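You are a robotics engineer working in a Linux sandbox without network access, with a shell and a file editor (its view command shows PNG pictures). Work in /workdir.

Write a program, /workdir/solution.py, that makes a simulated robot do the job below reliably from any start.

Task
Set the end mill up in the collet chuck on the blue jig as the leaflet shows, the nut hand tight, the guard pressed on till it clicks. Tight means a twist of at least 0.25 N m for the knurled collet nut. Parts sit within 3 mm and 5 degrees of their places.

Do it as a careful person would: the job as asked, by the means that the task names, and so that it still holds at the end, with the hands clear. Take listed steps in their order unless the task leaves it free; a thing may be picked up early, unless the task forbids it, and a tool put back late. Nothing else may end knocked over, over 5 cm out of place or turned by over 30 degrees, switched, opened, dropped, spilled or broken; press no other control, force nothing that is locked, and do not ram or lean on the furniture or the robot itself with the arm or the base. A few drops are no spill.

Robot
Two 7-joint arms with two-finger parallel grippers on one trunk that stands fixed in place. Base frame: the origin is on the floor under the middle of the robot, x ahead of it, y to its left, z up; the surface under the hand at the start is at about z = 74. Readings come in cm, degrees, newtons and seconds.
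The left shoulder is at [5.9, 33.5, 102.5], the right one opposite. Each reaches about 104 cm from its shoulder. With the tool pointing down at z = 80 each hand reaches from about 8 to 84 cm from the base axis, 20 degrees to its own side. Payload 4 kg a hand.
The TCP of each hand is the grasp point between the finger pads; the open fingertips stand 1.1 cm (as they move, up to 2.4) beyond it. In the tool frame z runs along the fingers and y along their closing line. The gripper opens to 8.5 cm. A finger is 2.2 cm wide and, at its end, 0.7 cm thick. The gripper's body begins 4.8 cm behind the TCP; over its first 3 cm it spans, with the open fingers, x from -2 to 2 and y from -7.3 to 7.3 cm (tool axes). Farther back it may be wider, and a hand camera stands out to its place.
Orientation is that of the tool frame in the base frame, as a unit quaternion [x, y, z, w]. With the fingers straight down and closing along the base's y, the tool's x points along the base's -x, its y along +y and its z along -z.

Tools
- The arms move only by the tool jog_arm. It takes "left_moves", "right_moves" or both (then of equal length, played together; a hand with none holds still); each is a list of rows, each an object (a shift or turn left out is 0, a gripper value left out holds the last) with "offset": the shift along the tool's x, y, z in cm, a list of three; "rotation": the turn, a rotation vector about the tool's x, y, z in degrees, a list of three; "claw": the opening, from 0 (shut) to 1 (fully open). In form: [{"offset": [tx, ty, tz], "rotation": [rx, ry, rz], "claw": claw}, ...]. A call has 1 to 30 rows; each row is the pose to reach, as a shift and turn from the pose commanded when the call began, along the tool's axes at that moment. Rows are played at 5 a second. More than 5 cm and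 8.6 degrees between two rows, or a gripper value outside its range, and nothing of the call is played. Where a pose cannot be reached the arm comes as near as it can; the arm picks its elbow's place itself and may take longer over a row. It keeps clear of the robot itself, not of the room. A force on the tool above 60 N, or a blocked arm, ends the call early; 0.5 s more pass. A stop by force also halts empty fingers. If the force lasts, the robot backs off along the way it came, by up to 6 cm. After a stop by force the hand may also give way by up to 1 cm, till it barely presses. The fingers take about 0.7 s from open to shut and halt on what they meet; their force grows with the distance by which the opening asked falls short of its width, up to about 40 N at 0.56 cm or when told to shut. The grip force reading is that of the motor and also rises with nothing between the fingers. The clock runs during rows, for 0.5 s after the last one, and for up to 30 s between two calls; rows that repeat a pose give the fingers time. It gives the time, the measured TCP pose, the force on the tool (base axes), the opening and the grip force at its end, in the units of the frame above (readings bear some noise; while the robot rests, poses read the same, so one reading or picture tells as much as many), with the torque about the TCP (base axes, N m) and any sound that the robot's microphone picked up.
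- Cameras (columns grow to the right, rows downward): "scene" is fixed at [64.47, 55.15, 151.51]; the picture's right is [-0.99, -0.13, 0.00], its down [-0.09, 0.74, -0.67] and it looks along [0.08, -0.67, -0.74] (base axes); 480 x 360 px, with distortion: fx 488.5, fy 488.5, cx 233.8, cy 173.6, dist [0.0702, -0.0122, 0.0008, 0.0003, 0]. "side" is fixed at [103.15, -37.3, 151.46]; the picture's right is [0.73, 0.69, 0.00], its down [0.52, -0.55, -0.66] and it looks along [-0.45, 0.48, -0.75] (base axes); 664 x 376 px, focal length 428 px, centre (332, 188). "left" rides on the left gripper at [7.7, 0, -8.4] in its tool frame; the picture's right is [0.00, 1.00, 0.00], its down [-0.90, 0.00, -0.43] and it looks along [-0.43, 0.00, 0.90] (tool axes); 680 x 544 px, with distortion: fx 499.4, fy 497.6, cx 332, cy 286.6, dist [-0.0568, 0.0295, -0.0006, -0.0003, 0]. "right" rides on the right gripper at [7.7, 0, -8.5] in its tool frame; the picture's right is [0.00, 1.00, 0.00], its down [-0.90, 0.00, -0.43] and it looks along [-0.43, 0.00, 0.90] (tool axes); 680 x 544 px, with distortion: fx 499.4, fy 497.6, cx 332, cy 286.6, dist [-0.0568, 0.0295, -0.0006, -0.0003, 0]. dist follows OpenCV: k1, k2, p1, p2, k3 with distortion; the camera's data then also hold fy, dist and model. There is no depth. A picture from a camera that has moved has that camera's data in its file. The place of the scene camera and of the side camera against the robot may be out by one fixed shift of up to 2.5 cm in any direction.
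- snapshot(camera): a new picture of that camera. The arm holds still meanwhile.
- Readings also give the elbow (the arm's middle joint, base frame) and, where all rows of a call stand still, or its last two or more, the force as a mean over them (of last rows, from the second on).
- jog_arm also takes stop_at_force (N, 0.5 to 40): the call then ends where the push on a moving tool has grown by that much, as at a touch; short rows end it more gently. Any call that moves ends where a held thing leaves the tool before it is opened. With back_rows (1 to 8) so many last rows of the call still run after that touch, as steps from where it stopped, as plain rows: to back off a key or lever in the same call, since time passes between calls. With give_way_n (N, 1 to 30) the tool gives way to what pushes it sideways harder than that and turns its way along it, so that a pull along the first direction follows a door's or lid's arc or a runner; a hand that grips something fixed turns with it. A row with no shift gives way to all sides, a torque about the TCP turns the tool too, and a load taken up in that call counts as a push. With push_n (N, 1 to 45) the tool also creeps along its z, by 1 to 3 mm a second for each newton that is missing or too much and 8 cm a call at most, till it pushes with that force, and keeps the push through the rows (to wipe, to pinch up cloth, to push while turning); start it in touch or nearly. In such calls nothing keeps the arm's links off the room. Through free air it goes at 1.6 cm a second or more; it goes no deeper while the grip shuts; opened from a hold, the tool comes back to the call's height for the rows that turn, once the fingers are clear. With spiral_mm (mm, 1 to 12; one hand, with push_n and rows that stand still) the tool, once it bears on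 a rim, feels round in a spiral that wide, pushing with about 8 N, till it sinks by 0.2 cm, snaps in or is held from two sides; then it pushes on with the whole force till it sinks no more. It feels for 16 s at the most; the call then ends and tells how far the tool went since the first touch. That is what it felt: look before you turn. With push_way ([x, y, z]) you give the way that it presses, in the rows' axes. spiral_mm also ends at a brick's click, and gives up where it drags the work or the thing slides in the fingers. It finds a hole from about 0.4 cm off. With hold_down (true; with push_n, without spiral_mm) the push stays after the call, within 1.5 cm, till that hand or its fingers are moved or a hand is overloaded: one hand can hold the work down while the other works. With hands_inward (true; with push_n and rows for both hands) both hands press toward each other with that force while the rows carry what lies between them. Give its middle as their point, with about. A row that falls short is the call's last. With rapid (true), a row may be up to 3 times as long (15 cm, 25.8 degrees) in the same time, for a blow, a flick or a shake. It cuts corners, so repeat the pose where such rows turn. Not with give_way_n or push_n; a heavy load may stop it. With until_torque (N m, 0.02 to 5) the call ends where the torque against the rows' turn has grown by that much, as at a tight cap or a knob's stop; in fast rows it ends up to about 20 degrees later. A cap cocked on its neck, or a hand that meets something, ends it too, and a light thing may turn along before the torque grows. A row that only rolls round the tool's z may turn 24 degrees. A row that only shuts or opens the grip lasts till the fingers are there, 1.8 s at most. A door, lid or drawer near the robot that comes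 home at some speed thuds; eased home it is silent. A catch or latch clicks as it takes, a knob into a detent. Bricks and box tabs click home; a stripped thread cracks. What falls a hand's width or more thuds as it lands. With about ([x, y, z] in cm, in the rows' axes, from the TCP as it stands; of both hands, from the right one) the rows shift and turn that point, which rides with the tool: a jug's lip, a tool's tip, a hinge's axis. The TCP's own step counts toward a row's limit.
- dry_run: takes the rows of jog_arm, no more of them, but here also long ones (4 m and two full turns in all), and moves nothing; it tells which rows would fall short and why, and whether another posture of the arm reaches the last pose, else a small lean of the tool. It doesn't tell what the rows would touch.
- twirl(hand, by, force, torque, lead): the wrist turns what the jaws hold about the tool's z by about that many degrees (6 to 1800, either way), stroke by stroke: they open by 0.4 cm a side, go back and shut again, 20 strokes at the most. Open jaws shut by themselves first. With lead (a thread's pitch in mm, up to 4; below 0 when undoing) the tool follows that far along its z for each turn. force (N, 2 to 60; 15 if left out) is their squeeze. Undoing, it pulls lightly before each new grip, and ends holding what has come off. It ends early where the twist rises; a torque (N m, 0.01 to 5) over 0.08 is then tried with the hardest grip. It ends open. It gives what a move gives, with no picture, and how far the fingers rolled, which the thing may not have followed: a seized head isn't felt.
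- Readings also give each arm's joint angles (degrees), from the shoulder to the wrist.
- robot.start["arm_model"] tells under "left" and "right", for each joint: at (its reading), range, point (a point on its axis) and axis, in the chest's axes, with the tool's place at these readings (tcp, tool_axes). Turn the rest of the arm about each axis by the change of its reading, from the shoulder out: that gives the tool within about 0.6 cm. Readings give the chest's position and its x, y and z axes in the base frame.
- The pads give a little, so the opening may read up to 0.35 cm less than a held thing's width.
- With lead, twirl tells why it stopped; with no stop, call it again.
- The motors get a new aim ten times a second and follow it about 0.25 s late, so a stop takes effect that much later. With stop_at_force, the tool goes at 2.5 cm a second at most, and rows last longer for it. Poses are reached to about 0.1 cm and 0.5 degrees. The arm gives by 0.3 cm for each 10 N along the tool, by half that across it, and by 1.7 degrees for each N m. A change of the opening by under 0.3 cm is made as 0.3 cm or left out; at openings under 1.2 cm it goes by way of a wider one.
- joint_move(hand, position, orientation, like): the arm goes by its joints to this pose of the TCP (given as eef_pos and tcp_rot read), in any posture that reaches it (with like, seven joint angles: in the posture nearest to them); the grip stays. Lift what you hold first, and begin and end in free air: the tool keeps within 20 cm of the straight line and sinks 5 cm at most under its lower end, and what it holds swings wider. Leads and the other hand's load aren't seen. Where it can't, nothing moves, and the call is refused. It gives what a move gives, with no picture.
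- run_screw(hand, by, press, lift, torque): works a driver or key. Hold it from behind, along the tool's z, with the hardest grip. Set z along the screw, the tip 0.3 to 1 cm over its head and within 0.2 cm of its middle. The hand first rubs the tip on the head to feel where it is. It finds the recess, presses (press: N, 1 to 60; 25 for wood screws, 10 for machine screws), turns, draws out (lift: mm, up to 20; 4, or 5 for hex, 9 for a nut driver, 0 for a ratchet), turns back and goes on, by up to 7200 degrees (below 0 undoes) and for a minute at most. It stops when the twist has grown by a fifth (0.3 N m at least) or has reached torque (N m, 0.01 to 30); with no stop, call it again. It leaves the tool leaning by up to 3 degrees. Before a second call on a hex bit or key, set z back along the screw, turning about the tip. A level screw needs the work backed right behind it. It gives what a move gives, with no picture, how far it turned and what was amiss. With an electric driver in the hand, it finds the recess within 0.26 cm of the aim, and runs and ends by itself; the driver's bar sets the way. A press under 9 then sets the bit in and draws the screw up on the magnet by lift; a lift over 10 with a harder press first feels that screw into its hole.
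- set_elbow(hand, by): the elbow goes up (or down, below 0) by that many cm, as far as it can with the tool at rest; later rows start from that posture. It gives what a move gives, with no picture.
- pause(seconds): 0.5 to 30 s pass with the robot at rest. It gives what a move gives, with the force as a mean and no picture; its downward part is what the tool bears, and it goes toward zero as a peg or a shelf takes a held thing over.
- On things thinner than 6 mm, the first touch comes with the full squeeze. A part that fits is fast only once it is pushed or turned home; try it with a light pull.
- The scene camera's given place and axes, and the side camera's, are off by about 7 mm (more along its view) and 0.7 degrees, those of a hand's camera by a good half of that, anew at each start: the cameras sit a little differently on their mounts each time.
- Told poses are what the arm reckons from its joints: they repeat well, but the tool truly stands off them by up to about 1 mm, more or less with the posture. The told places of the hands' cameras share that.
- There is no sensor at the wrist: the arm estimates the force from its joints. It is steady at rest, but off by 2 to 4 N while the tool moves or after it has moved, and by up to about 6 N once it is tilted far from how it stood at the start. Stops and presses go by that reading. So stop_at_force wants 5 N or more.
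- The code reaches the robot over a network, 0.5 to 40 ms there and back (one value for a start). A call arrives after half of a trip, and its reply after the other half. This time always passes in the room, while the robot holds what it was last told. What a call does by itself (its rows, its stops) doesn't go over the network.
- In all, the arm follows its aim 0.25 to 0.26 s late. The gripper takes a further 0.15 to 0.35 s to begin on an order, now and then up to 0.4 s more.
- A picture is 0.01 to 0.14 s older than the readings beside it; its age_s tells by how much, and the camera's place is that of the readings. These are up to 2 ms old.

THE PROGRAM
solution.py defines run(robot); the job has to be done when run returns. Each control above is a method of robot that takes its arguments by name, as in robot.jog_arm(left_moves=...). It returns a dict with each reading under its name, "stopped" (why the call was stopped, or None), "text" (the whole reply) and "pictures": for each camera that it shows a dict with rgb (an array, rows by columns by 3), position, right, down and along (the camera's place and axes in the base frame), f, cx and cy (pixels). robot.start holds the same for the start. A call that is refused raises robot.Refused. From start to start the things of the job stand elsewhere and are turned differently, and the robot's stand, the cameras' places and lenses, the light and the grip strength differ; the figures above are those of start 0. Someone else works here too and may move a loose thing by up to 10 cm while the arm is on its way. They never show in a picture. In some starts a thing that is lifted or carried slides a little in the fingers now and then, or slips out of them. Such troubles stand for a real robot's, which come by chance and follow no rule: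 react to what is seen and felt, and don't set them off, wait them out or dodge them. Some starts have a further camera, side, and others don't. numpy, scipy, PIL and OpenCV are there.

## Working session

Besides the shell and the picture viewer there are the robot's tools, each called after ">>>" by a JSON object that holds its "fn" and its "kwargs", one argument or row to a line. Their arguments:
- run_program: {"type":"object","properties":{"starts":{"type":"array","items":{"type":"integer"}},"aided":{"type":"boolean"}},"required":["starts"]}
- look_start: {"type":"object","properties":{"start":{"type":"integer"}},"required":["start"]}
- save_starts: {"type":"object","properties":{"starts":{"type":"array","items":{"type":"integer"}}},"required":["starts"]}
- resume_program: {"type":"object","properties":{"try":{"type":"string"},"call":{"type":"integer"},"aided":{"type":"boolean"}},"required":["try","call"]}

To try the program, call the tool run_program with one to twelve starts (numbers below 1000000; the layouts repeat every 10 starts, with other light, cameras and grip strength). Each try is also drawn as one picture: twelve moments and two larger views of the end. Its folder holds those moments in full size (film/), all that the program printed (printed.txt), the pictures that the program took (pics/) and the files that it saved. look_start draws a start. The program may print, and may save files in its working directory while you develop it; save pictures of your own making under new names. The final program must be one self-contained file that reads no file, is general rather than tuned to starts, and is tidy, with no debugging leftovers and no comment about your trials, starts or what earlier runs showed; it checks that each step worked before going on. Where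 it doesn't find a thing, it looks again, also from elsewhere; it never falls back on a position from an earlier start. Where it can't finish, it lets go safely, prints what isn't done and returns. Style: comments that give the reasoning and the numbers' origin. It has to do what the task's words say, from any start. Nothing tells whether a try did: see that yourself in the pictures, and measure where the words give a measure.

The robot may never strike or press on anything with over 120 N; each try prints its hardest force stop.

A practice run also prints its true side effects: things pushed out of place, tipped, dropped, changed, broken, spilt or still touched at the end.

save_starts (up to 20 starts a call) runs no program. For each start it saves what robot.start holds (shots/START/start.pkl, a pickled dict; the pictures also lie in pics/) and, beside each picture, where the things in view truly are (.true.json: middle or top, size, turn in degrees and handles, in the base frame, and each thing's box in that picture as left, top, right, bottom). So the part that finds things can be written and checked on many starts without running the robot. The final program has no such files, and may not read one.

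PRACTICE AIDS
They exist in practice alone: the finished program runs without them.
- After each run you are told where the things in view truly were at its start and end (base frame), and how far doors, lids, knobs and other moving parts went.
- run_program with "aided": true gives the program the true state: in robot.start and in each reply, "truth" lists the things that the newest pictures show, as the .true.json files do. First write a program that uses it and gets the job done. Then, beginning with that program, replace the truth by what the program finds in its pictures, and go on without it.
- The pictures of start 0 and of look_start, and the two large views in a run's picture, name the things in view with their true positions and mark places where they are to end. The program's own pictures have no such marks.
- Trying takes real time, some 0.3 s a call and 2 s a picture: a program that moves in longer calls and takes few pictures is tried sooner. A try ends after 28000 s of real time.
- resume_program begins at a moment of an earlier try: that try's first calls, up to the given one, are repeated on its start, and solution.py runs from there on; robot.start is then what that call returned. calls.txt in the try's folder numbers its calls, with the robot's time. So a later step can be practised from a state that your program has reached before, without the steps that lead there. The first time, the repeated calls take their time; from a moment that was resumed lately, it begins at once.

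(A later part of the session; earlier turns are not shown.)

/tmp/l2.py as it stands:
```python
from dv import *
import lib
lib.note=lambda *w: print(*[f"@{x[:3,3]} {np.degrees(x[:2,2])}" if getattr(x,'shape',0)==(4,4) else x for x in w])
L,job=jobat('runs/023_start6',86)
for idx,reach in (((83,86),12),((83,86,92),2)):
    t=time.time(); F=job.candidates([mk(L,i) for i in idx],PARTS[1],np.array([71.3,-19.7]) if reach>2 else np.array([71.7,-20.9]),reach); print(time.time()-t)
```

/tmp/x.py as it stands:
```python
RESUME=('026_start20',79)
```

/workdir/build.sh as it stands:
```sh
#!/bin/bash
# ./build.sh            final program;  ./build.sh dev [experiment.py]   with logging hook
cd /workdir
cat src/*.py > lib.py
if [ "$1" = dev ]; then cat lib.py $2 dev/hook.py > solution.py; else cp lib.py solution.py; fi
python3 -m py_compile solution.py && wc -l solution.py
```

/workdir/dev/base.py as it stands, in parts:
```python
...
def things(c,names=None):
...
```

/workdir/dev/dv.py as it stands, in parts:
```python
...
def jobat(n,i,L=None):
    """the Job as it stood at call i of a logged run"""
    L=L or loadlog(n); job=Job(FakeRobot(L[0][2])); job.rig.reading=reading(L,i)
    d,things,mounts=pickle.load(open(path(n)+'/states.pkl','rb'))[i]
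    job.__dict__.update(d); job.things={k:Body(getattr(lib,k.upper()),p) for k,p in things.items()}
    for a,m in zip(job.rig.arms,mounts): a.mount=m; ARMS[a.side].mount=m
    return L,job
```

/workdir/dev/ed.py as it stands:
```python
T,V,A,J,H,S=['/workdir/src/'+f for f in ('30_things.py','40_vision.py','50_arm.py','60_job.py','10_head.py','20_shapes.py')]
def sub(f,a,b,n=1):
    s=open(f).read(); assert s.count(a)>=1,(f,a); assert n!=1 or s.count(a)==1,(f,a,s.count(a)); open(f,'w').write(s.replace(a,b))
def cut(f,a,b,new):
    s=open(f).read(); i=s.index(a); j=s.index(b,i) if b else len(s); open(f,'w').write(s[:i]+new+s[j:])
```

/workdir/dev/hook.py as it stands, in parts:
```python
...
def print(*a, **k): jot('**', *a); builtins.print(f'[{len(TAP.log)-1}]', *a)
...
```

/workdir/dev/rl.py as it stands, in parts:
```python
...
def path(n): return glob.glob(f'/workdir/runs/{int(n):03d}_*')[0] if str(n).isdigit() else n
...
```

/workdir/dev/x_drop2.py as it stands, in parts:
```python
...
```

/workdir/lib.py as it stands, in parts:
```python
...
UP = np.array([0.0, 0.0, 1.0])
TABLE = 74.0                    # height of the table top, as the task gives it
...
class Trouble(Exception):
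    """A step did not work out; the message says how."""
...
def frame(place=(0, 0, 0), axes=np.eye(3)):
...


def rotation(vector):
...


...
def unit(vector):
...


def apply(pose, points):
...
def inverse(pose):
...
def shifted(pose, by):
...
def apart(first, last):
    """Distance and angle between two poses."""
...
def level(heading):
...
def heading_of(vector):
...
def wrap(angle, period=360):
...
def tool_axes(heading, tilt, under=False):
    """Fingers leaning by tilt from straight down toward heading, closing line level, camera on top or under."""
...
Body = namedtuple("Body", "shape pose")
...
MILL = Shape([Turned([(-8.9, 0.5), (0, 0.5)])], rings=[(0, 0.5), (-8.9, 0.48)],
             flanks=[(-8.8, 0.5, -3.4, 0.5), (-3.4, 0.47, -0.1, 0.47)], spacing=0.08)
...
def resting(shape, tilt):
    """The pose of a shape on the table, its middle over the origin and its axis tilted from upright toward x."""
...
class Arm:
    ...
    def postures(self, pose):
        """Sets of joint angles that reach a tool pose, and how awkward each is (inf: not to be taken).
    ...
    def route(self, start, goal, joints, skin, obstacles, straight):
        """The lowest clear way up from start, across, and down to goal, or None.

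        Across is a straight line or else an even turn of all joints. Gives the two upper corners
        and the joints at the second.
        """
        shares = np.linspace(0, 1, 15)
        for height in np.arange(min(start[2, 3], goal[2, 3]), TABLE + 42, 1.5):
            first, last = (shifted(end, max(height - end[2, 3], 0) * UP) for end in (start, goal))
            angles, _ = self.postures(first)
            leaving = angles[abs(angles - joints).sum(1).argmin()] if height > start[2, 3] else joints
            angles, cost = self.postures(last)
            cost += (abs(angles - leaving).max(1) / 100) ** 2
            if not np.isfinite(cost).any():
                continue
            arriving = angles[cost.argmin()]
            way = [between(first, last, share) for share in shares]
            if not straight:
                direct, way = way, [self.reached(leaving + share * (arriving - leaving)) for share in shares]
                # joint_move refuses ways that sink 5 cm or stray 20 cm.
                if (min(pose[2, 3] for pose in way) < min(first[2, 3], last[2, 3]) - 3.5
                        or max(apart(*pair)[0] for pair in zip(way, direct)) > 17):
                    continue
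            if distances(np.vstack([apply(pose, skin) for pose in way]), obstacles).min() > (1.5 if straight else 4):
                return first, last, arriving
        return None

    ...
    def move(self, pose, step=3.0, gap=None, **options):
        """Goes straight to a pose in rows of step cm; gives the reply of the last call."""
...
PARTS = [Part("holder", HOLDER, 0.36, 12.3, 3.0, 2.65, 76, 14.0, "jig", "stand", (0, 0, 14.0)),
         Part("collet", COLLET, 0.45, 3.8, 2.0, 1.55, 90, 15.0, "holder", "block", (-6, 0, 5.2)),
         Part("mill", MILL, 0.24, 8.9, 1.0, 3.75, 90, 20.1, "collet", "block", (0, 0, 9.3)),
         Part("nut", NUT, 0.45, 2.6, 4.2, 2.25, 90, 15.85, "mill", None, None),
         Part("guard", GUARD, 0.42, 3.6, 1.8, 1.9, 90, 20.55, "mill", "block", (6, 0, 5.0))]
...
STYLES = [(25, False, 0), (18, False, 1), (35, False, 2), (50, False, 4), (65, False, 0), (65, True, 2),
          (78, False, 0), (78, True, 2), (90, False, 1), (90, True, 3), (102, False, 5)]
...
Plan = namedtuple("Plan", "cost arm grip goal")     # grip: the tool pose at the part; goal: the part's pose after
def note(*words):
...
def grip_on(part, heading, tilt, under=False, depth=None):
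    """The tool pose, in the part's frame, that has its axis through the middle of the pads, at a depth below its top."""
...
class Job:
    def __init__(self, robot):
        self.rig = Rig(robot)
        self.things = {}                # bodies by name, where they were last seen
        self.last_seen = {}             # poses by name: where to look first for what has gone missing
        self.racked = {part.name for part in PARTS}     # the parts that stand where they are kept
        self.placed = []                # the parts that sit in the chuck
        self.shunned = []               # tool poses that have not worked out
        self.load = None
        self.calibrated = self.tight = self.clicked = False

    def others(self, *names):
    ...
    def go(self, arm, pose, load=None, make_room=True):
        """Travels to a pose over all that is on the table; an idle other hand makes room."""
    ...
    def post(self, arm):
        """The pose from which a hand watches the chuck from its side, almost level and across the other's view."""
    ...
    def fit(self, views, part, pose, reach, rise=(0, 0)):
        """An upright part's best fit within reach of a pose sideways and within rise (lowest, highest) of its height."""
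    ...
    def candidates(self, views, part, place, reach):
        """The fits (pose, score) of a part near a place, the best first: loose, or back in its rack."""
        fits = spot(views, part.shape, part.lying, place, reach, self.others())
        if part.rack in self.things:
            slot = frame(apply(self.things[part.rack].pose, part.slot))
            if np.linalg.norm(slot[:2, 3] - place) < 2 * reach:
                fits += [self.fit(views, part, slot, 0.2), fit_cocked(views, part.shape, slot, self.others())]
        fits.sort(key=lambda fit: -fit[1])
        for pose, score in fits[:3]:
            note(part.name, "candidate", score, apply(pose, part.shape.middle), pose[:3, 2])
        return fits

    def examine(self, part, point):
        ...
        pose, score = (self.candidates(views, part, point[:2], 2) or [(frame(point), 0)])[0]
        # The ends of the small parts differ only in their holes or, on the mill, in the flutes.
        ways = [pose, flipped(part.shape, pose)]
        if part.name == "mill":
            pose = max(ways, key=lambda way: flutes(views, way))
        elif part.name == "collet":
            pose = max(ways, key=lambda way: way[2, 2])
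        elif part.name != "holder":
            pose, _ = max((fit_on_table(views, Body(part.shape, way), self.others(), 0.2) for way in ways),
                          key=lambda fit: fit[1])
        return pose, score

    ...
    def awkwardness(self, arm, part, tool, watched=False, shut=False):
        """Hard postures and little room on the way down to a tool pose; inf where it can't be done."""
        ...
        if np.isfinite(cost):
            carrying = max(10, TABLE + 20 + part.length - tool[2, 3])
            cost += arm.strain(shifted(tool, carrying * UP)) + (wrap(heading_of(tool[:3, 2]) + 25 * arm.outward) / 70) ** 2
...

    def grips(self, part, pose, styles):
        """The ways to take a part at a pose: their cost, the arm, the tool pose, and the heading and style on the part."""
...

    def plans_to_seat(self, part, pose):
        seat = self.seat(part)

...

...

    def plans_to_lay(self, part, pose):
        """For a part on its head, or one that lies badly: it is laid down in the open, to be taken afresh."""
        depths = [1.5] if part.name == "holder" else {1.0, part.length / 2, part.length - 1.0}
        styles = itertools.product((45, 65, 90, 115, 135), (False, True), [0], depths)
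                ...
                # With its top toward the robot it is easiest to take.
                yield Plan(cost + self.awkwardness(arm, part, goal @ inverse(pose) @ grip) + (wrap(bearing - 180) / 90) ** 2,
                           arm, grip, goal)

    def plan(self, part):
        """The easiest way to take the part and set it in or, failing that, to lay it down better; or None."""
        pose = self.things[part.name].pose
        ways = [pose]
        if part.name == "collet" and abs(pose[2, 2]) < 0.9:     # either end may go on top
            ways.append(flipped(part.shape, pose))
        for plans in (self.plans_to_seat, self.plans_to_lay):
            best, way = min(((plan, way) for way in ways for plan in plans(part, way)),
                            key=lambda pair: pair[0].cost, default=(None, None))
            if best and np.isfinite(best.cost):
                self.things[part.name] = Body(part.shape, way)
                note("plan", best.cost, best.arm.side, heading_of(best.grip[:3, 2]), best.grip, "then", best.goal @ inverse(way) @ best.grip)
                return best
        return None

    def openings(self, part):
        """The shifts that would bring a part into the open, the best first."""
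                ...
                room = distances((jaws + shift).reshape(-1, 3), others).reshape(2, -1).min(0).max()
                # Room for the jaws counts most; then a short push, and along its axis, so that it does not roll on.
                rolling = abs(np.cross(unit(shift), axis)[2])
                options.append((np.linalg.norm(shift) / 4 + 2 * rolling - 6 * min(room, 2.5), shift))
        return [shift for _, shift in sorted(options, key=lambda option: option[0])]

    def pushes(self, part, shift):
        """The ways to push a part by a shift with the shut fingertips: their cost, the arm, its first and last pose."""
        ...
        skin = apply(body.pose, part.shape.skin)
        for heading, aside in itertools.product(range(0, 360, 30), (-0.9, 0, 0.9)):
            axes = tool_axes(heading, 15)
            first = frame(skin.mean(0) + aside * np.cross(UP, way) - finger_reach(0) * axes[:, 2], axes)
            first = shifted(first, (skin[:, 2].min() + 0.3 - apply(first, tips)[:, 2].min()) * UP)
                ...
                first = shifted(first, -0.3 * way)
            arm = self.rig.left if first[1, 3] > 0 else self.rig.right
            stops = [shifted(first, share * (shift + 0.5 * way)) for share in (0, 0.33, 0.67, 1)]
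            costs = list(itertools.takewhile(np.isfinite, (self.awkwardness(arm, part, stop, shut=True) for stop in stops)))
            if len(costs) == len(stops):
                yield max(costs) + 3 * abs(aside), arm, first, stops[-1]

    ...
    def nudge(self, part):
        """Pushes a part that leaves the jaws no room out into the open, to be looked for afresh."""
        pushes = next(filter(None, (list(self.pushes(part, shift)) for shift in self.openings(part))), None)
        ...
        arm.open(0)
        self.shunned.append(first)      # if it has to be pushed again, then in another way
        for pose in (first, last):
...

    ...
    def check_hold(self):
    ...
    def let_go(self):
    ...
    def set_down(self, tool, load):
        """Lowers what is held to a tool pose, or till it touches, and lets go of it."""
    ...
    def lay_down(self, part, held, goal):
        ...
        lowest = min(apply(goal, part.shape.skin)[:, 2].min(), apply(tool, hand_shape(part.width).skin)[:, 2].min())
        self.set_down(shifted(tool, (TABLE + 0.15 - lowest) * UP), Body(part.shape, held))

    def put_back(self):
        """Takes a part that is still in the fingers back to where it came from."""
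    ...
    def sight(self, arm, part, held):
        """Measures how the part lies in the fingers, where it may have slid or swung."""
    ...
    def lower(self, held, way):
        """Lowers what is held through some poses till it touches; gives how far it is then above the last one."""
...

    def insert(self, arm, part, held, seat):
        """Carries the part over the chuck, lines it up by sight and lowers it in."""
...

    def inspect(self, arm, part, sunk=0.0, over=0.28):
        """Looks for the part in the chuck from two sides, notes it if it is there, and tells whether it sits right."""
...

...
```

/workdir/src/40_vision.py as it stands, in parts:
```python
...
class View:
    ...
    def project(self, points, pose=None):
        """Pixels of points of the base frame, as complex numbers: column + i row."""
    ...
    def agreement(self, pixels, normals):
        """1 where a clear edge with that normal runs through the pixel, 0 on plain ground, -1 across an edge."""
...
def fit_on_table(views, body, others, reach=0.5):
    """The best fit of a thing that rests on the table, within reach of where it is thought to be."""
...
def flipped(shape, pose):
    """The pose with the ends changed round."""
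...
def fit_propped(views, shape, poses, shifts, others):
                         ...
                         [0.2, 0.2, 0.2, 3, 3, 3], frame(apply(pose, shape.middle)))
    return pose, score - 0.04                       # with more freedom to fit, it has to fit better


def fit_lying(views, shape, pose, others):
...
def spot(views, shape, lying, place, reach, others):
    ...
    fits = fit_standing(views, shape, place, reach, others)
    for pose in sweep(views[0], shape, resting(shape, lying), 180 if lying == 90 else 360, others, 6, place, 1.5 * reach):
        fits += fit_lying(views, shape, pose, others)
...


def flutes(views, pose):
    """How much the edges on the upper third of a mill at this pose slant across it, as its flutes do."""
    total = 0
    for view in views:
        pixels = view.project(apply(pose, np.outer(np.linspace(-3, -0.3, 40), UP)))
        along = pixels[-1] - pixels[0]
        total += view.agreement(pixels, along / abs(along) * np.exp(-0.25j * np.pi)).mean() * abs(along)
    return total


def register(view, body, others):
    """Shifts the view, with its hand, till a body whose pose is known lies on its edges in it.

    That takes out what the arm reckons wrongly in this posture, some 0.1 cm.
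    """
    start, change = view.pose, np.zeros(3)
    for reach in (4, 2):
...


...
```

```bash
cd /workdir && for k in holder collet mill nut guard; do for w in inspected held measured; do echo -n "$k $w: "; cat runs/02[3-8]_*/notes.txt | grep "\] $k $w" | awk '{print $5}' | sort -n | awk '{a[NR]=$1} END{print NR": "a[1],a[2],a[3],a[4],"med",a[int(NR/2)+1],"max",a[NR]}'; done; done
```

```text
holder inspected: 23: 0.61 0.62 0.64 0.64 med 0.67 max 0.76
holder held: 44: 0.16 0.16 0.19 0.22 med 0.69 max 0.75
holder measured: 66: 0.57 0.59 0.59 0.59 med 0.86 max 0.90
collet inspected: 20: 0.61 0.66 0.66 0.66 med 0.71 max 0.75
collet held: 29: 0.65 0.65 0.65 0.66 med 0.70 max 0.78
collet measured: 56: 0.45 0.51 0.51 0.59 med 0.80 max 0.88
mill inspected: 19: 0.35 0.40 0.41 0.43 med 0.47 max 0.51
mill held: 32: 0.47 0.49 0.49 0.50 med 0.57 max 0.75
mill measured: 44: 0.27 0.28 0.31 0.32 med 0.47 max 0.60
nut inspected: 37: 0.74 0.74 0.75 0.75 med 0.79 max 0.82
nut held: 26: 0.78 0.78 0.79 0.79 med 0.82 max 0.85
nut measured: 48: 0.02 0.75 0.81 0.81 med 0.89 max 0.92
guard inspected: 39: 0.74 0.74 0.75 0.76 med 0.80 max 0.82
guard held: 22: 0.39 0.69 0.69 0.71 med 0.77 max 0.82
guard measured: 40: 0.47 0.54 0.76 0.76 med 0.81 max 0.87
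```

```bash
cd /workdir && python3 - <<'E'
import sys; sys.path.insert(0,'dev')
from ed import *
cut(V,"def flutes(","def register(",'''def flutes(views, pose):
    """How strongly the upper third of a mill at this pose is banded across.

    Its flutes give 0.18 or more; its shank, or a straight edge of something else, 0.1 at most.
    """
    bands, lengths = [], []
    for view in views:
        pixels = view.project(apply(pose, np.outer(np.linspace(-3, -0.3, 40), UP)))
        along = pixels[-1] - pixels[0]
        square, slanting = (view.agreement(pixels, along / abs(along) * turn) for turn in (1, 1j ** 0.5))
        bands.append(np.median(square + np.hypot(square, slanting)) / 2)
        lengths.append(abs(along))
    return np.average(bands, weights=lengths)


''')
sub(V,"else 360, others, 6, place","else 360, others, 9, place")
sub(A,"""            cost += (abs(angles - leaving).max(1) / 100) ** 2
""","""            # The elbow stays about where it is on the way down, so its place has to suit the goal too.
            cost = cost + (abs(angles - leaving).max(1) / 100) ** 2 + np.minimum(self.postures(goal)[1], 30)
""")
sub(J,"""        fits.sort(key=lambda fit: -fit[1])
""","""        if part.name == "mill":         # any straight edge fits its outline, and either end does
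            ways = [max((pose, flipped(MILL, pose)), key=lambda way: flutes(views, way)) for pose, _ in fits]
            fits = [(way, score * min(flutes(views, way) / 0.18, 1) ** 2) for way, (_, score) in zip(ways, fits)]
        fits.sort(key=lambda fit: -fit[1])
""")
cut(J,"        # The ends of the small parts differ only","        return pose, score\n\n    def locate",'''        ways = [pose, flipped(part.shape, pose)]
        if part.name == "collet":
            pose = max(ways, key=lambda way: way[2, 2])
        elif part.name in ("nut", "guard"):         # their ends differ only in the holes
            pose, _ = max((fit_on_table(views, Body(part.shape, way), self.others(), 0.2) for way in ways),
                          key=lambda fit: fit[1])
''')
cut(J,"    def plans_to_seat(","    def plans_to_lay(",'''    def seatings(self, part, heading=0):
        """The turns about the chuck's axis at which the part may be set in: what each counts, its angle and the pose."""
        # The holder's slots have to face the keys; failing that it is stood on them and taken afresh.
        keyed, seat = part.name == "holder", self.seat(part)
        for cost, spin in [(30 * keyed, bearing - heading) for bearing in range(0, 360, 10)] + [(0, 90), (0, 270)] * keyed:
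            yield cost, spin, seat @ frame(axes=rotation(spin * UP))

    def plans_to_seat(self, part, pose):
        @functools.lru_cache(maxsize=None)
        def at_seat(arm, heading, tilt, under):
            return self.awkwardness(arm, part, shifted(self.seat(part), 0.7 * UP) @ grip_on(part, heading, tilt, under), True)

        for cost, arm, grip, heading, tilt, under in self.grips(part, pose, STYLES):
            for extra, spin, goal in self.seatings(part, heading):
                yield Plan(cost + extra + at_seat(arm, round(heading + spin) % 360, tilt, under), arm, grip, goal)

''')
sub(J,'''        depths = [1.5] if part.name == "holder"''','''        detour = 12 + 50 * self.laid[part.name]     # doing so again is a last resort
        depths = [1.5] if part.name == "holder"''')
sub(J,'''                yield Plan(cost + self.awkwardness(arm, part, goal @ inverse(pose) @ grip) + (wrap(bearing - 180) / 90) ** 2,
                           arm, grip, goal)''','''                there = self.awkwardness(arm, part, goal @ inverse(pose) @ grip) + (wrap(bearing - 180) / 90) ** 2
                yield Plan(detour + cost + there, arm, grip, goal)''')
cut(J,"    def plan(self, part):","    def openings(",'''    def plan(self, part):
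        """The easiest way to take the part and set it in, or to lay it down better; None if there is no way."""
        pose = self.things[part.name].pose
        ways = [pose]
        if part.name == "collet" and abs(pose[2, 2]) < 0.9:     # either end may go on top
            ways.append(flipped(part.shape, pose))
        best = Plan(np.inf, None, None, None)
        for plans, way in itertools.product((self.plans_to_seat, self.plans_to_lay), ways):
            for plan in plans(part, way) if best.cost > 20 else ():
                if plan.cost < best.cost:
                    best, self.things[part.name] = plan, Body(part.shape, way)
        if best.arm:
            note("plan", best.cost, best.arm.side, heading_of(best.grip[:3, 2]), best.grip, "then", best.goal @ inverse(self.things[part.name].pose) @ best.grip)
        return best if best.arm else None

''')
sub(J,'''                # Room for the jaws counts most; then a short push, and along its axis, so that it does not roll on.
                rolling = abs(np.cross(unit(shift), axis)[2])
                options.append((np.linalg.norm(shift) / 4 + 2 * rolling - 6 * min(room, 2.5), shift))''','''                # Room for the jaws counts most, and being near enough for the hand to come from any side;
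                # then a short push, and along its axis, so that it does not roll on.
                far, rolling = max((skin + shift)[:, 0].mean() - 74, 0), abs(np.cross(unit(shift), axis)[2])
                options.append((far - 6 * min(room, 2.5) + np.linalg.norm(shift) / 4 + 2 * rolling, shift))''')
sub(J,'''        for heading, aside in itertools.product(range(0, 360, 30), (-0.9, 0, 0.9)):
            axes = tool_axes(heading, 15)
''','''        for heading, tilt, aside in itertools.product(range(0, 360, 30), (15, 35), (-0.9, 0, 0.9)):
            axes = tool_axes(heading, tilt)
''')
sub(J,"yield max(costs) + 3 * abs(aside), arm","yield max(costs) + 3 * abs(aside) + tilt / 5, arm")
sub(J,'"""Pushes a part that leaves the jaws no room out into the open, to be looked for afresh."""','"""Pushes a part that the jaws can\'t get round out into the open, to be looked for afresh."""')
sub(J,'''        self.shunned = []               # tool''','''        self.laid = Counter()           # how often each has been laid down to be taken afresh
        self.shunned = []               # tool''')
sub(J,'''        self.set_down(shifted(tool, (TABLE + 0.15 - lowest) * UP), Body(part.shape, held))
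''','''        self.set_down(shifted(tool, (TABLE + 0.15 - lowest) * UP), Body(part.shape, held))
        self.laid[part.name] += 1
''')
cut(J,"    def insert(","    def inspect(",'''    def hover(self, part, seat):
        """The part's pose 2 cm over the mouth that it has to find; the jig's is the top of its keys."""
        mouth = self.things[part.into].pose[:3, 3] + 9.8 * UP * (part.into == "jig")
        return frame(mouth + (part.length + 2) * UP, seat[:3, :3])

    def line_up(self, arm, part, held, seat):
        """Brings the part upright over the chuck by sight; gives its pose in the fingers, and the seat to go for."""
        def cost(pose, watched):
            return self.awkwardness(arm, part, shifted(pose, 0.7 * UP) @ inverse(held), watched)

        for _ in range(6):
            self.go(arm, self.hover(part, seat) @ inverse(held), Body(part.shape, held))
            self.go(arm.other, self.post(arm.other))
            self.check_hold()
            held = self.sight(arm, part, held)
            if not np.isfinite(cost(seat, False)):      # it has swung: the hand has to come from another side
                _, _, seat = min(self.seatings(part), key=lambda seating: seating[0] + cost(seating[2], True))
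            if not np.isfinite(cost(seat, False)):
                break
            distance, angle = apart(arm.pose @ held, self.hover(part, seat))
            if distance < 0.4 and angle < 4:
                return held, seat
        raise Trouble(f"the {part.name} hangs askew in the fingers")

    def insert(self, arm, part, held, seat):
        """Carries the part over the chuck and lowers it in."""
        for misses in range(10):
            held, seat = self.line_up(arm, part, held, seat)
            hover = self.hover(part, seat)
            # The collet goes in deeper than the fingers can follow; it drops the rest.
            end = shifted(seat, (0.7 if part.name == "collet" else -0.1) * UP)
            # The narrowest mouth, the collet's, catches the mill from 0.13 cm off. If the part lands
            # on the rim, the next tries spread out evenly round the aim, like a sunflower's seeds.
            aside = 0.1 * misses ** 0.5 * level(137.5 * misses)
            # The way halts just before the mouth and the seat, so that the arm meets them on its aim.
            short = self.lower(held, [shifted(hover, aside - 1.5 * UP), shifted(end, aside + 1.6 * UP), shifted(end, aside)])
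            # The slots take the keys within 1.5 degrees; else the holder stays on a key's bevel.
            for spin in (2.5, -2.5, 5, -5):
                if part.name == "holder" and 0.45 < short < 1.6:
                    spun = end @ frame(axes=rotation(spin * UP))
                    arm.move(shifted(spun, 1.6 * UP) @ inverse(held))
                    short = self.lower(held, [spun])
            if short < (1.6 if part.name == "holder" else 0.45):
                return self.let_go()
            arm.move(hover @ inverse(held), 1.5)
        self.shunned.append(arm.pose)
        raise Trouble(f"the {part.name} does not go in")

''')
E
./build.sh; cat /tmp/n1.py
```

```text
1601 solution.py
from dv import *
L,job=jobat('runs/026_start20',108)
P=PARTS[1]; job.things['collet']=Body(P.shape,frame((68.54,-7.44,0),rotation([0,0,30.7]))@resting(P.shape,90))
t=time.time(); k=0
for n,sh in enumerate(job.openings(P)):
    R=sorted(job.pushes(P,sh),key=lambda p:p[0])
    for c,a,f,l in R[:2]: print(n,round(time.time()-t),round(c,1),a.side,f[:3,3],f[:3,2],(l-f)[:3,3],apply(f,(0,0,2.5)))
    k+=bool(R)
    if k>3: break
```

```bash
cd /workdir && python3 - <<'E'
import sys; sys.path.insert(0,'dev')
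from ed import *
cut(J,"        best = Plan(np.inf, None, None, None)","    def openings(",'''        plans = [(plan, way) for way in ways for plan in (*self.plans_to_seat(part, way), *self.plans_to_lay(part, way))
                 if np.isfinite(plan.cost)]
        if not plans:
            return None
        best, way = min(plans, key=lambda pair: pair[0].cost)
        self.things[part.name] = Body(part.shape, way)
        note("plan", best.cost, best.arm.side, heading_of(best.grip[:3, 2]), best.grip, "then", best.goal @ inverse(way) @ best.grip)
        return best

''')
E
sed -i 's/job.__dict__.update(d)/job.__dict__.update(d)/' dev/dv.py
./build.sh; cat > /tmp/n2.py <<'E'
from dv import *
import lib
lib.note=lambda *w: print('   ',*[f"@{x[:3,3]} {x[:3,2]}" if getattr(x,'shape',0)==(4,4) else (round(x,2) if isinstance(x,float) else x) for x in w])
def place(P,c,ax):
    ax=unit(np.array(ax,float)); return frame((c[0],c[1],0),rotation(heading_of(ax)*UP))@resting(P.shape,P.lying)
for run,call,k,c,ax in (('runs/028_start21',76,0,(85.06,37.54),(-.33,-.91,0)),('runs/028_start21',285,0,(86.56,33.56),(-.31,-.92,0)),('runs/028_start23',193,2,(85.6,-23.9),(.46,.89,0)),('runs/026_start20',108,1,(68.54,-7.44),(.86,.51,0)),('runs/028_start23',112,1,(75.59,-9.39),(.21,.98,0))):
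    L,job=jobat(run,call); P=PARTS[k]; job.things[P.name]=Body(P.shape,place(P,c,ax)); print(run,P.name,c)
    t=time.time(); p=job.plan(P); print('plan t',time.time()-t)
    if p is None:
        t=time.time(); kk=0
        for n,sh in enumerate(job.openings(P)):
            R=sorted(job.pushes(P,sh),key=lambda p:p[0])
            for c,a,f,l in R[:2]: print(n,round(time.time()-t),round(c,1),a.side,f[:3,3],f[:3,2],(l-f)[:3,3],apply(f,(0,0,2.5)))
            kk+=bool(R)
            if kk>1: break
L,job=jobat('runs/028_start23',76)
for P in PARTS[1:]:
    t=time.time(); p=job.plan(P); print('plan t',time.time()-t)
E
./py /tmp/n2.py
```

```text
1601 solution.py
runs/028_start21 holder (85.06, 37.54)
    plan 16.94 left 39.83 @[82.85 32.5  78.36] [ 0.4   0.33 -0.85] then @[72.62  2.97 87.68] [ 0.26 -0.72 -0.64]
plan t 1.2101309299468994
runs/028_start21 holder (86.56, 33.56)
plan t 0.32786059379577637
26 21 12.7 left [89.94 38.94 76.98] [ 0.57  0.   -0.82] [-2.25 -2.68  0.  ] [91.37 38.94 74.93]
26 21 15.5 left [89.83 40.21 76.98] [ 0.57  0.   -0.82] [-2.25 -2.68  0.  ] [91.26 40.21 74.93]
27 22 9.0 left [87.9  41.14 76.98] [ 0.57  0.   -0.82] [-1.88 -5.17  0.  ] [89.33 41.14 74.93]
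27 22 11.9 left [88.64 40.55 76.98] [ 0.57  0.   -0.82] [-1.88 -5.17  0.  ] [90.08 40.55 74.93]
runs/028_start23 mill (85.6, -23.9)
plan t 0.07223844528198242
0 1 12.5 right [ 88.21 -19.07  76.98] [ 0.57  0.   -0.82] [-8.03 -9.58  0.  ] [ 89.65 -19.07  74.93]
0 1 14.4 right [ 87.72 -18.27  76.98] [ 0.57  0.   -0.82] [-8.03 -9.58  0.  ] [ 89.15 -18.27  74.93]
1 2 14.0 right [ 86.24 -18.51  76.98] [ 0.57  0.   -0.82] [ -6.25 -10.83   0.  ] [ 87.67 -18.51  74.93]
1 2 14.1 right [ 87.66 -18.9   76.98] [ 0.5   0.29 -0.82] [ -6.25 -10.83   0.  ] [ 88.9  -18.18  74.93]
runs/026_start20 collet (68.54, -7.44)
plan t 3.345365524291992
15 14 11.7 right [64.19 -7.18 77.  ] [ 0.26  0.   -0.97] [3.45 0.61 0.  ] [64.84 -7.18 74.59]
15 14 13.0 right [64.28 -7.5  77.  ] [ 0.22  0.13 -0.97] [3.45 0.61 0.  ] [64.84 -7.18 74.59]
16 15 14.7 right [71.88 -6.86 77.  ] [ 0.22  0.13 -0.97] [-5.5  0.   0. ] [72.44 -6.54 74.59]
16 15 25.1 right [72.42 -7.1  77.  ] [ 0.13  0.22 -0.97] [-5.5  0.   0. ] [72.74 -6.54 74.59]
runs/028_start23 collet (75.59, -9.39)
    plan 33.19 right 57.48 @[75.43 -9.05 77.13] [ 0.24  0.38 -0.89] then @[ 55.3  -16.15  77.14] [ 0.42 -0.   -0.91]
plan t 3.649927854537964Traceback (most recent call last):
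  File "/tmp/n2.py", line 18, in <module>
    t=time.time(); p=job.plan(P); print('plan t',time.time()-t)
                     ~~~~~~~~^^^
  File "/workdir/lib.py", line 1261, in plan
    plans = [(plan, way) for way in ways for plan in (*self.plans_to_seat(part, way), *self.plans_to_lay(part, way))
                                                     ^^^^^^^^^^^^^^^^^^^^^^^^^^^^^^^^^^^^^^^^^^^^^^^^^^^^^^^^^^^^^^^
  File "/workdir/lib.py", line 1236, in plans_to_seat
    for extra, spin, goal in self.seatings(part, heading):
                             ~~~~~~~~~~~~~^^^^^^^^^^^^^^^
  File "/workdir/lib.py", line 1226, in seatings
    keyed, seat = part.name == "holder", self.seat(part)
                                         ~~~~~~~~~^^^^^^
  File "/workdir/lib.py", line 1188, in seat
    centre = self.things["holder" if part.name == "nut" else part.into].pose[:2, 3]
             ~~~~~~~~~~~^^^^^^^^^^^^^^^^^^^^^^^^^^^^^^^^^^^^^^^^^^^^^^^
KeyError: 'holder'
```

```bash
cd /workdir && python3 - <<'E'
import sys; sys.path.insert(0,'dev')
from ed import *
sub(J,"carrying = max(10, TABLE + 20 + part.length - tool[2, 3])","carrying = max(10, TABLE + 20 + part.length * (not shut) - tool[2, 3])")
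sub(J,'''            arm = self.rig.left if first[1, 3] > 0 else self.rig.right
            stops''','''            if any(np.linalg.norm((pose - first)[:3, 3]) < 1.5 for pose in self.shunned):
                continue
            arm = self.rig.left if first[1, 3] > 0 else self.rig.right
            stops''')
sub(J,"# if it has to be pushed again, then in another way","# if it has to be pushed again, then from another place")
E
./build.sh; sed -i '/^L,job=jobat(.runs\/028_start23.,76)/,$d' /tmp/n2.py; ./py /tmp/n2.py; (./py /tmp/l1.py; ./py /tmp/l2.py) 2>&1 | cut -c1-150
```

```text
1603 solution.py
runs/028_start21 holder (85.06, 37.54)
    plan 16.94 left 39.83 @[82.85 32.5  78.36] [ 0.4   0.33 -0.85] then @[72.62  2.97 87.68] [ 0.26 -0.72 -0.64]
plan t 0.7693028450012207
runs/028_start21 holder (86.56, 33.56)
plan t 0.19882583618164062
0 1 16.5 left [91.29 32.76 76.98] [ 0.57  0.   -0.82] [-12.31   2.17   0.  ] [92.72 32.76 74.93]
1 2 13.9 left [91.41 30.61 76.98] [ 0.57  0.   -0.82] [-11.75   4.28   0.  ] [92.84 30.61 74.93]
1 2 14.6 left [91.43 31.55 76.98] [ 0.57  0.   -0.82] [-11.75   4.28   0.  ] [92.87 31.55 74.93]
runs/028_start23 mill (85.6, -23.9)
plan t 0.05685830116271973
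0 1 12.6 right [ 88.21 -19.07  76.98] [ 0.57  0.   -0.82] [-8.03 -9.58  0.  ] [ 89.65 -19.07  74.93]
0 1 14.4 right [ 87.72 -18.27  76.98] [ 0.57  0.   -0.82] [-8.03 -9.58  0.  ] [ 89.15 -18.27  74.93]
1 2 13.3 right [ 87.21 -18.25  76.98] [ 0.5  -0.29 -0.82] [ -6.25 -10.83   0.  ] [ 88.45 -18.96  74.93]
1 2 14.0 right [ 86.24 -18.51  76.98] [ 0.57  0.   -0.82] [ -6.25 -10.83   0.  ] [ 87.67 -18.51  74.93]
runs/026_start20 collet (68.54, -7.44)
plan t 3.0276238918304443
15 13 11.7 right [64.19 -7.18 77.  ] [ 0.26  0.   -0.97] [3.45 0.61 0.  ] [64.84 -7.18 74.59]
15 13 13.0 right [64.28 -7.5  77.  ] [ 0.22  0.13 -0.97] [3.45 0.61 0.  ] [64.84 -7.18 74.59]
16 14 14.7 right [71.88 -6.86 77.  ] [ 0.22  0.13 -0.97] [-5.5  0.   0. ] [72.44 -6.54 74.59]
16 14 24.3 right [72.44 -7.19 77.  ] [ 0.    0.26 -0.97] [-5.5  0.   0. ] [72.44 -6.54 74.59]
runs/028_start23 collet (75.59, -9.39)
    plan 33.19 right 57.48 @[75.43 -9.05 77.13] [ 0.24  0.38 -0.89] then @[ 55.3  -16.15  77.14] [ 0.42 -0.   -0.91]
plan t 3.294466257095337
19 holder [61.8 12.1 76. ] 76
  t 6.0
    [61.74 12.1  75.94] [-0.03 -0.97  0.24] 0.48
    [61.85  8.64 80.13] [ 0. -0. -1.] 0.1
    [60.85  9.67 80.2 ] [0. 0. 1.] 0.09
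  t 8.7
   => [61.73 12.1  75.96] [-0.02 -0.97  0.24] 0.47 -0.03 
   => [62.24 13.99 80.18] [-0. -0.  1.] 0.04 -0.02 
   => [63.43 14.15 80.14] [-0.  0. -1.] 0.02 -0.0 
19 collet [ 60.  -19.9  75. ] 90
  t 7.4
    [ 60.1  -20.05  74.95] [ 0.36  0.93 -0.  ] 0.63
    [59.57 -8.2  74.99] [ 1.    0.02 -0.  ] 0.33
    [ 59.45 -21.15  75.84] [-0.  0.  1.] 0.24
    [ 59.45 -21.15  75.85] [-0. -0. -1.] 0.23
  t 10.0
   => [ 60.04 -20.08  75.03] [ 0.36  0.93 -0.  ] 0.66 0.66 
   => [ 60.04 -20.08  75.03] [ 0.36  0.93 -0.  ] 0.66 0.66 
   => [ 60.56 -20.37  75.  ] [0.57 0.82 0.  ] 0.42 0.42 
19 mill [ 59.1 -26.8  78.4] 0
  t 9.2
    [ 59.06 -26.99  78.45] [ 0. -0. -1.] 0.56
    [ 59.07 -26.99  78.45] [0. 0. 1.] 0.53
    [ 66.91 -22.04  76.15] [-0.14  0.99  0.01] 0.44
    [ 66.79 -20.75  76.03] [-0.12  0.99 -0.03] 0.33
  t 11.4
   => [ 59.09 -26.97  78.47] [ 0. -0. -1.] 0.65 0.64 [0.  0.3]
   => [ 59.09 -26.97  78.46] [-0.  0.  1.] 0.65 0.65 [0.3 0. ]
   => [ 58.86 -25.8   74.5 ] [-0.05  1.    0.  ] 0.2 0.19 [0.1 0.3]
19 nut [56.8 -4.1 75.3] 180
  t 8.8
    [56.88 -4.25 75.17] [-0. -0. -1.] 0.84
    [57.   -4.18 75.37] [-0.  0.  1.] 0.73
    [ 60.01 -19.86  76.07] [-1.    0.08 -0.  ] 0.34
    [61.82  7.98 76.08] [-1.    0.05  0.  ] 0.32
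  t 11.8
   => [56.83 -4.25 75.26] [ 0. -0. -1.] 0.86 0.59 
   => [56.98 -4.18 75.42] [0. 0. 1.] 0.69 0.6 
   => [57.24 -4.71 76.07] [ 0.84  0.54 -0.  ] 0.2 0.13 
21 collet [64.   1.2 75. ] 90
  t 7.5
    [64.07  0.94 74.94] [-0.01  1.    0.  ] 0.61
    [70.11 -3.11 74.99] [1. 0. 0.] 0.37
    [ 67.54 -10.71  78.48] [-0.  0.  1.] 0.21
    [ 67.54 -10.71  78.48] [ 0. -0. -1.] 0.21
  t 12.7
   => [64.08  1.08 74.98] [-0.01  1.   -0.  ] 0.64 0.64 
   => [63.57  0.88 74.98] [-0.15  0.99  0.  ] 0.42 0.42 
   => [63.63  0.85 74.97] [-0.18  0.98 -0.  ] 0.41 0.41 
21 guard [60.1  3.5 74.9] 90
  t 5.9
    [60.18  3.48 74.82] [ 0.01  1.   -0.  ] 0.69
    [63.7   0.83 74.88] [-0.05  1.    0.  ] 0.47
    [60.13  2.22 75.8 ] [-0. -0.  1.] 0.4
    [60.14  2.09 75.82] [ 0.  0. -1.] 0.4
  t 8.7
   => [60.17  3.52 74.82] [ 0.01  1.   -0.  ] 0.73 0.61 
   => [59.98  3.43 74.84] [-0.16  0.99  0.  ] 0.49 0.52 
   => [60.42  3.5  74.87] [-0.21  0.98 -0.  ] 0.35 0.28 
21 guard [60.1  3.5 74.9] 90
  t 6.4
    [60.05  3.54 74.8 ] [0. 1. 0.] 0.71
    [63.74  1.02 74.91] [-0.16  0.99 -0.  ] 0.39
    [60.08  4.56 75.79] [ 0.  0. -1.] 0.27
    [ 66.81 -10.84  77.56] [-0.06  0.96 -0.27] 0.25
  t 9.1
   => [60.06  3.49 74.79] [0. 1. 0.] 0.7 0.7 
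   => [59.89  3.54 74.85] [-0.13  0.99  0.  ] 0.46 0.45 
   => [60.47  3.67 74.88] [-0.32  0.95 -0.  ] 0.33 0.25 
21 mill [55.2  6.2 74.5] 90
  t 7.6
    [55.31  6.13 74.44] [0. 1. 0.] 0.71
    [68.12 -0.28 75.46] [ 0.01  1.   -0.03] 0.49
    [68.15  1.86 75.34] [-0.    1.    0.01] 0.48
    [68.14 -0.77 75.42] [ 0.    1.   -0.01] 0.47
  t 10.2
   => [55.33  6.12 74.44] [-0.  1.  0.] 0.7 0.68 [0.  0.2]
   => [55.32  8.97 74.47] [-0.01  1.    0.  ] 0.46 0.45 [0.  0.1]
   => [55.33  4.33 74.47] [-0.  1. -0.] 0.43 0.42 [0.  0.3]
collet candidate 0.6251800957620536 [ 71.66 -20.84  77.65] [ 0.13  0.96 -0.24]
collet candidate 0.510497196124459 [ 71.67 -21.1   77.14] [-0.14 -0.81  0.57]
collet candidate 0.360471723978254 [76.44 -2.63 74.99] [0.01 1.   0.  ]
13.70287561416626
collet candidate 0.6918972001698273 [ 71.7  -20.86  77.51] [ 0.16  0.94 -0.31]
collet candidate 0.6880057589539073 [ 71.7  -20.86  77.51] [ 0.16  0.94 -0.31]
collet candidate 0.5816890962201484 [ 71.7  -20.85  77.3 ] [-0.16 -0.91  0.39]
15.171148300170898
```

```bash
cd /workdir && sed -n 1,3p runs/028_start21/calls.txt && sed -n 47,53p runs/028_start21/calls.txt | cut -c1-150; (echo "RESUME=('028_start21',49); SPARE=('holder',)"; cat dev/x_drop2.py) > /tmp/x.py; ./build.sh dev /tmp/x.py
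```

```text
1 9.1 s joint_move
2 9.1 s snapshot
3 19.9 s joint_move
47 114.2 s jog_arm
48 115.9 s jog_arm
49 119.2 s joint_move
50 121.3 s jog_arm
51 121.3 s snapshot
52 128.6 s joint_move
53 129.5 s jog_arm
1684 solution.py
```

>>> {"fn": "resume_program", "kwargs": {
  "try": "028_start21",
  "call": 49,
  "aided": true
}}

```text
start 21: the program ran to its end; ended at 2447 s after 788 calls; force stops 0; side effects: chuck collet was dropped, not set down; chuck mill was dropped, not set down; picture: runs/029_start21/film.png
truly, at the start (base frame, cm): taper holder middle [73.4, 25.1, 81.8], turned -70.0 degrees; collet middle [69.5, -16.3, 77.3], turned -78.0 degrees; long end mill middle [70.7, -22.2, 78.8], turned -78.0 degrees; knurled collet nut middle [57.8, -5.0, 75.3], turned -102.0 degrees; tip guard middle [71.9, -28.1, 77.2], turned -78.0 degrees
truly, at the end (base frame, cm): taper holder middle [73.0, 2.0, 81.8], turned -91.0 degrees; collet middle [73.0, 2.0, 87.1], turned -60.0 degrees; long end mill middle [73.0, 2.0, 89.6], turned -112.0 degrees; knurled collet nut middle [73.0, 2.0, 88.1], turned -80.0 degrees; tip guard middle [73.0, 2.0, 92.7], turned -67.0 degrees; holder stand middle [73.2, 25.1, 78.4], turned -105.0 degrees; collet block middle [70.5, -22.2, 75.3], turned -78.0 degrees; leaflet middle [96.0, 15.3, 87.3], turned -96.0 degrees
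[105] To put the holder in place: the holder does not sit right.
[154] To put the collet in place: the collet slipped out of the fingers.
[259] To put the mill in place: the mill slipped out of the fingers.
[595] To put the nut in place: the nut slipped out of the fingers.
[732] To put the guard in place: the guard slipped out of the fingers.
[788] Done.
```

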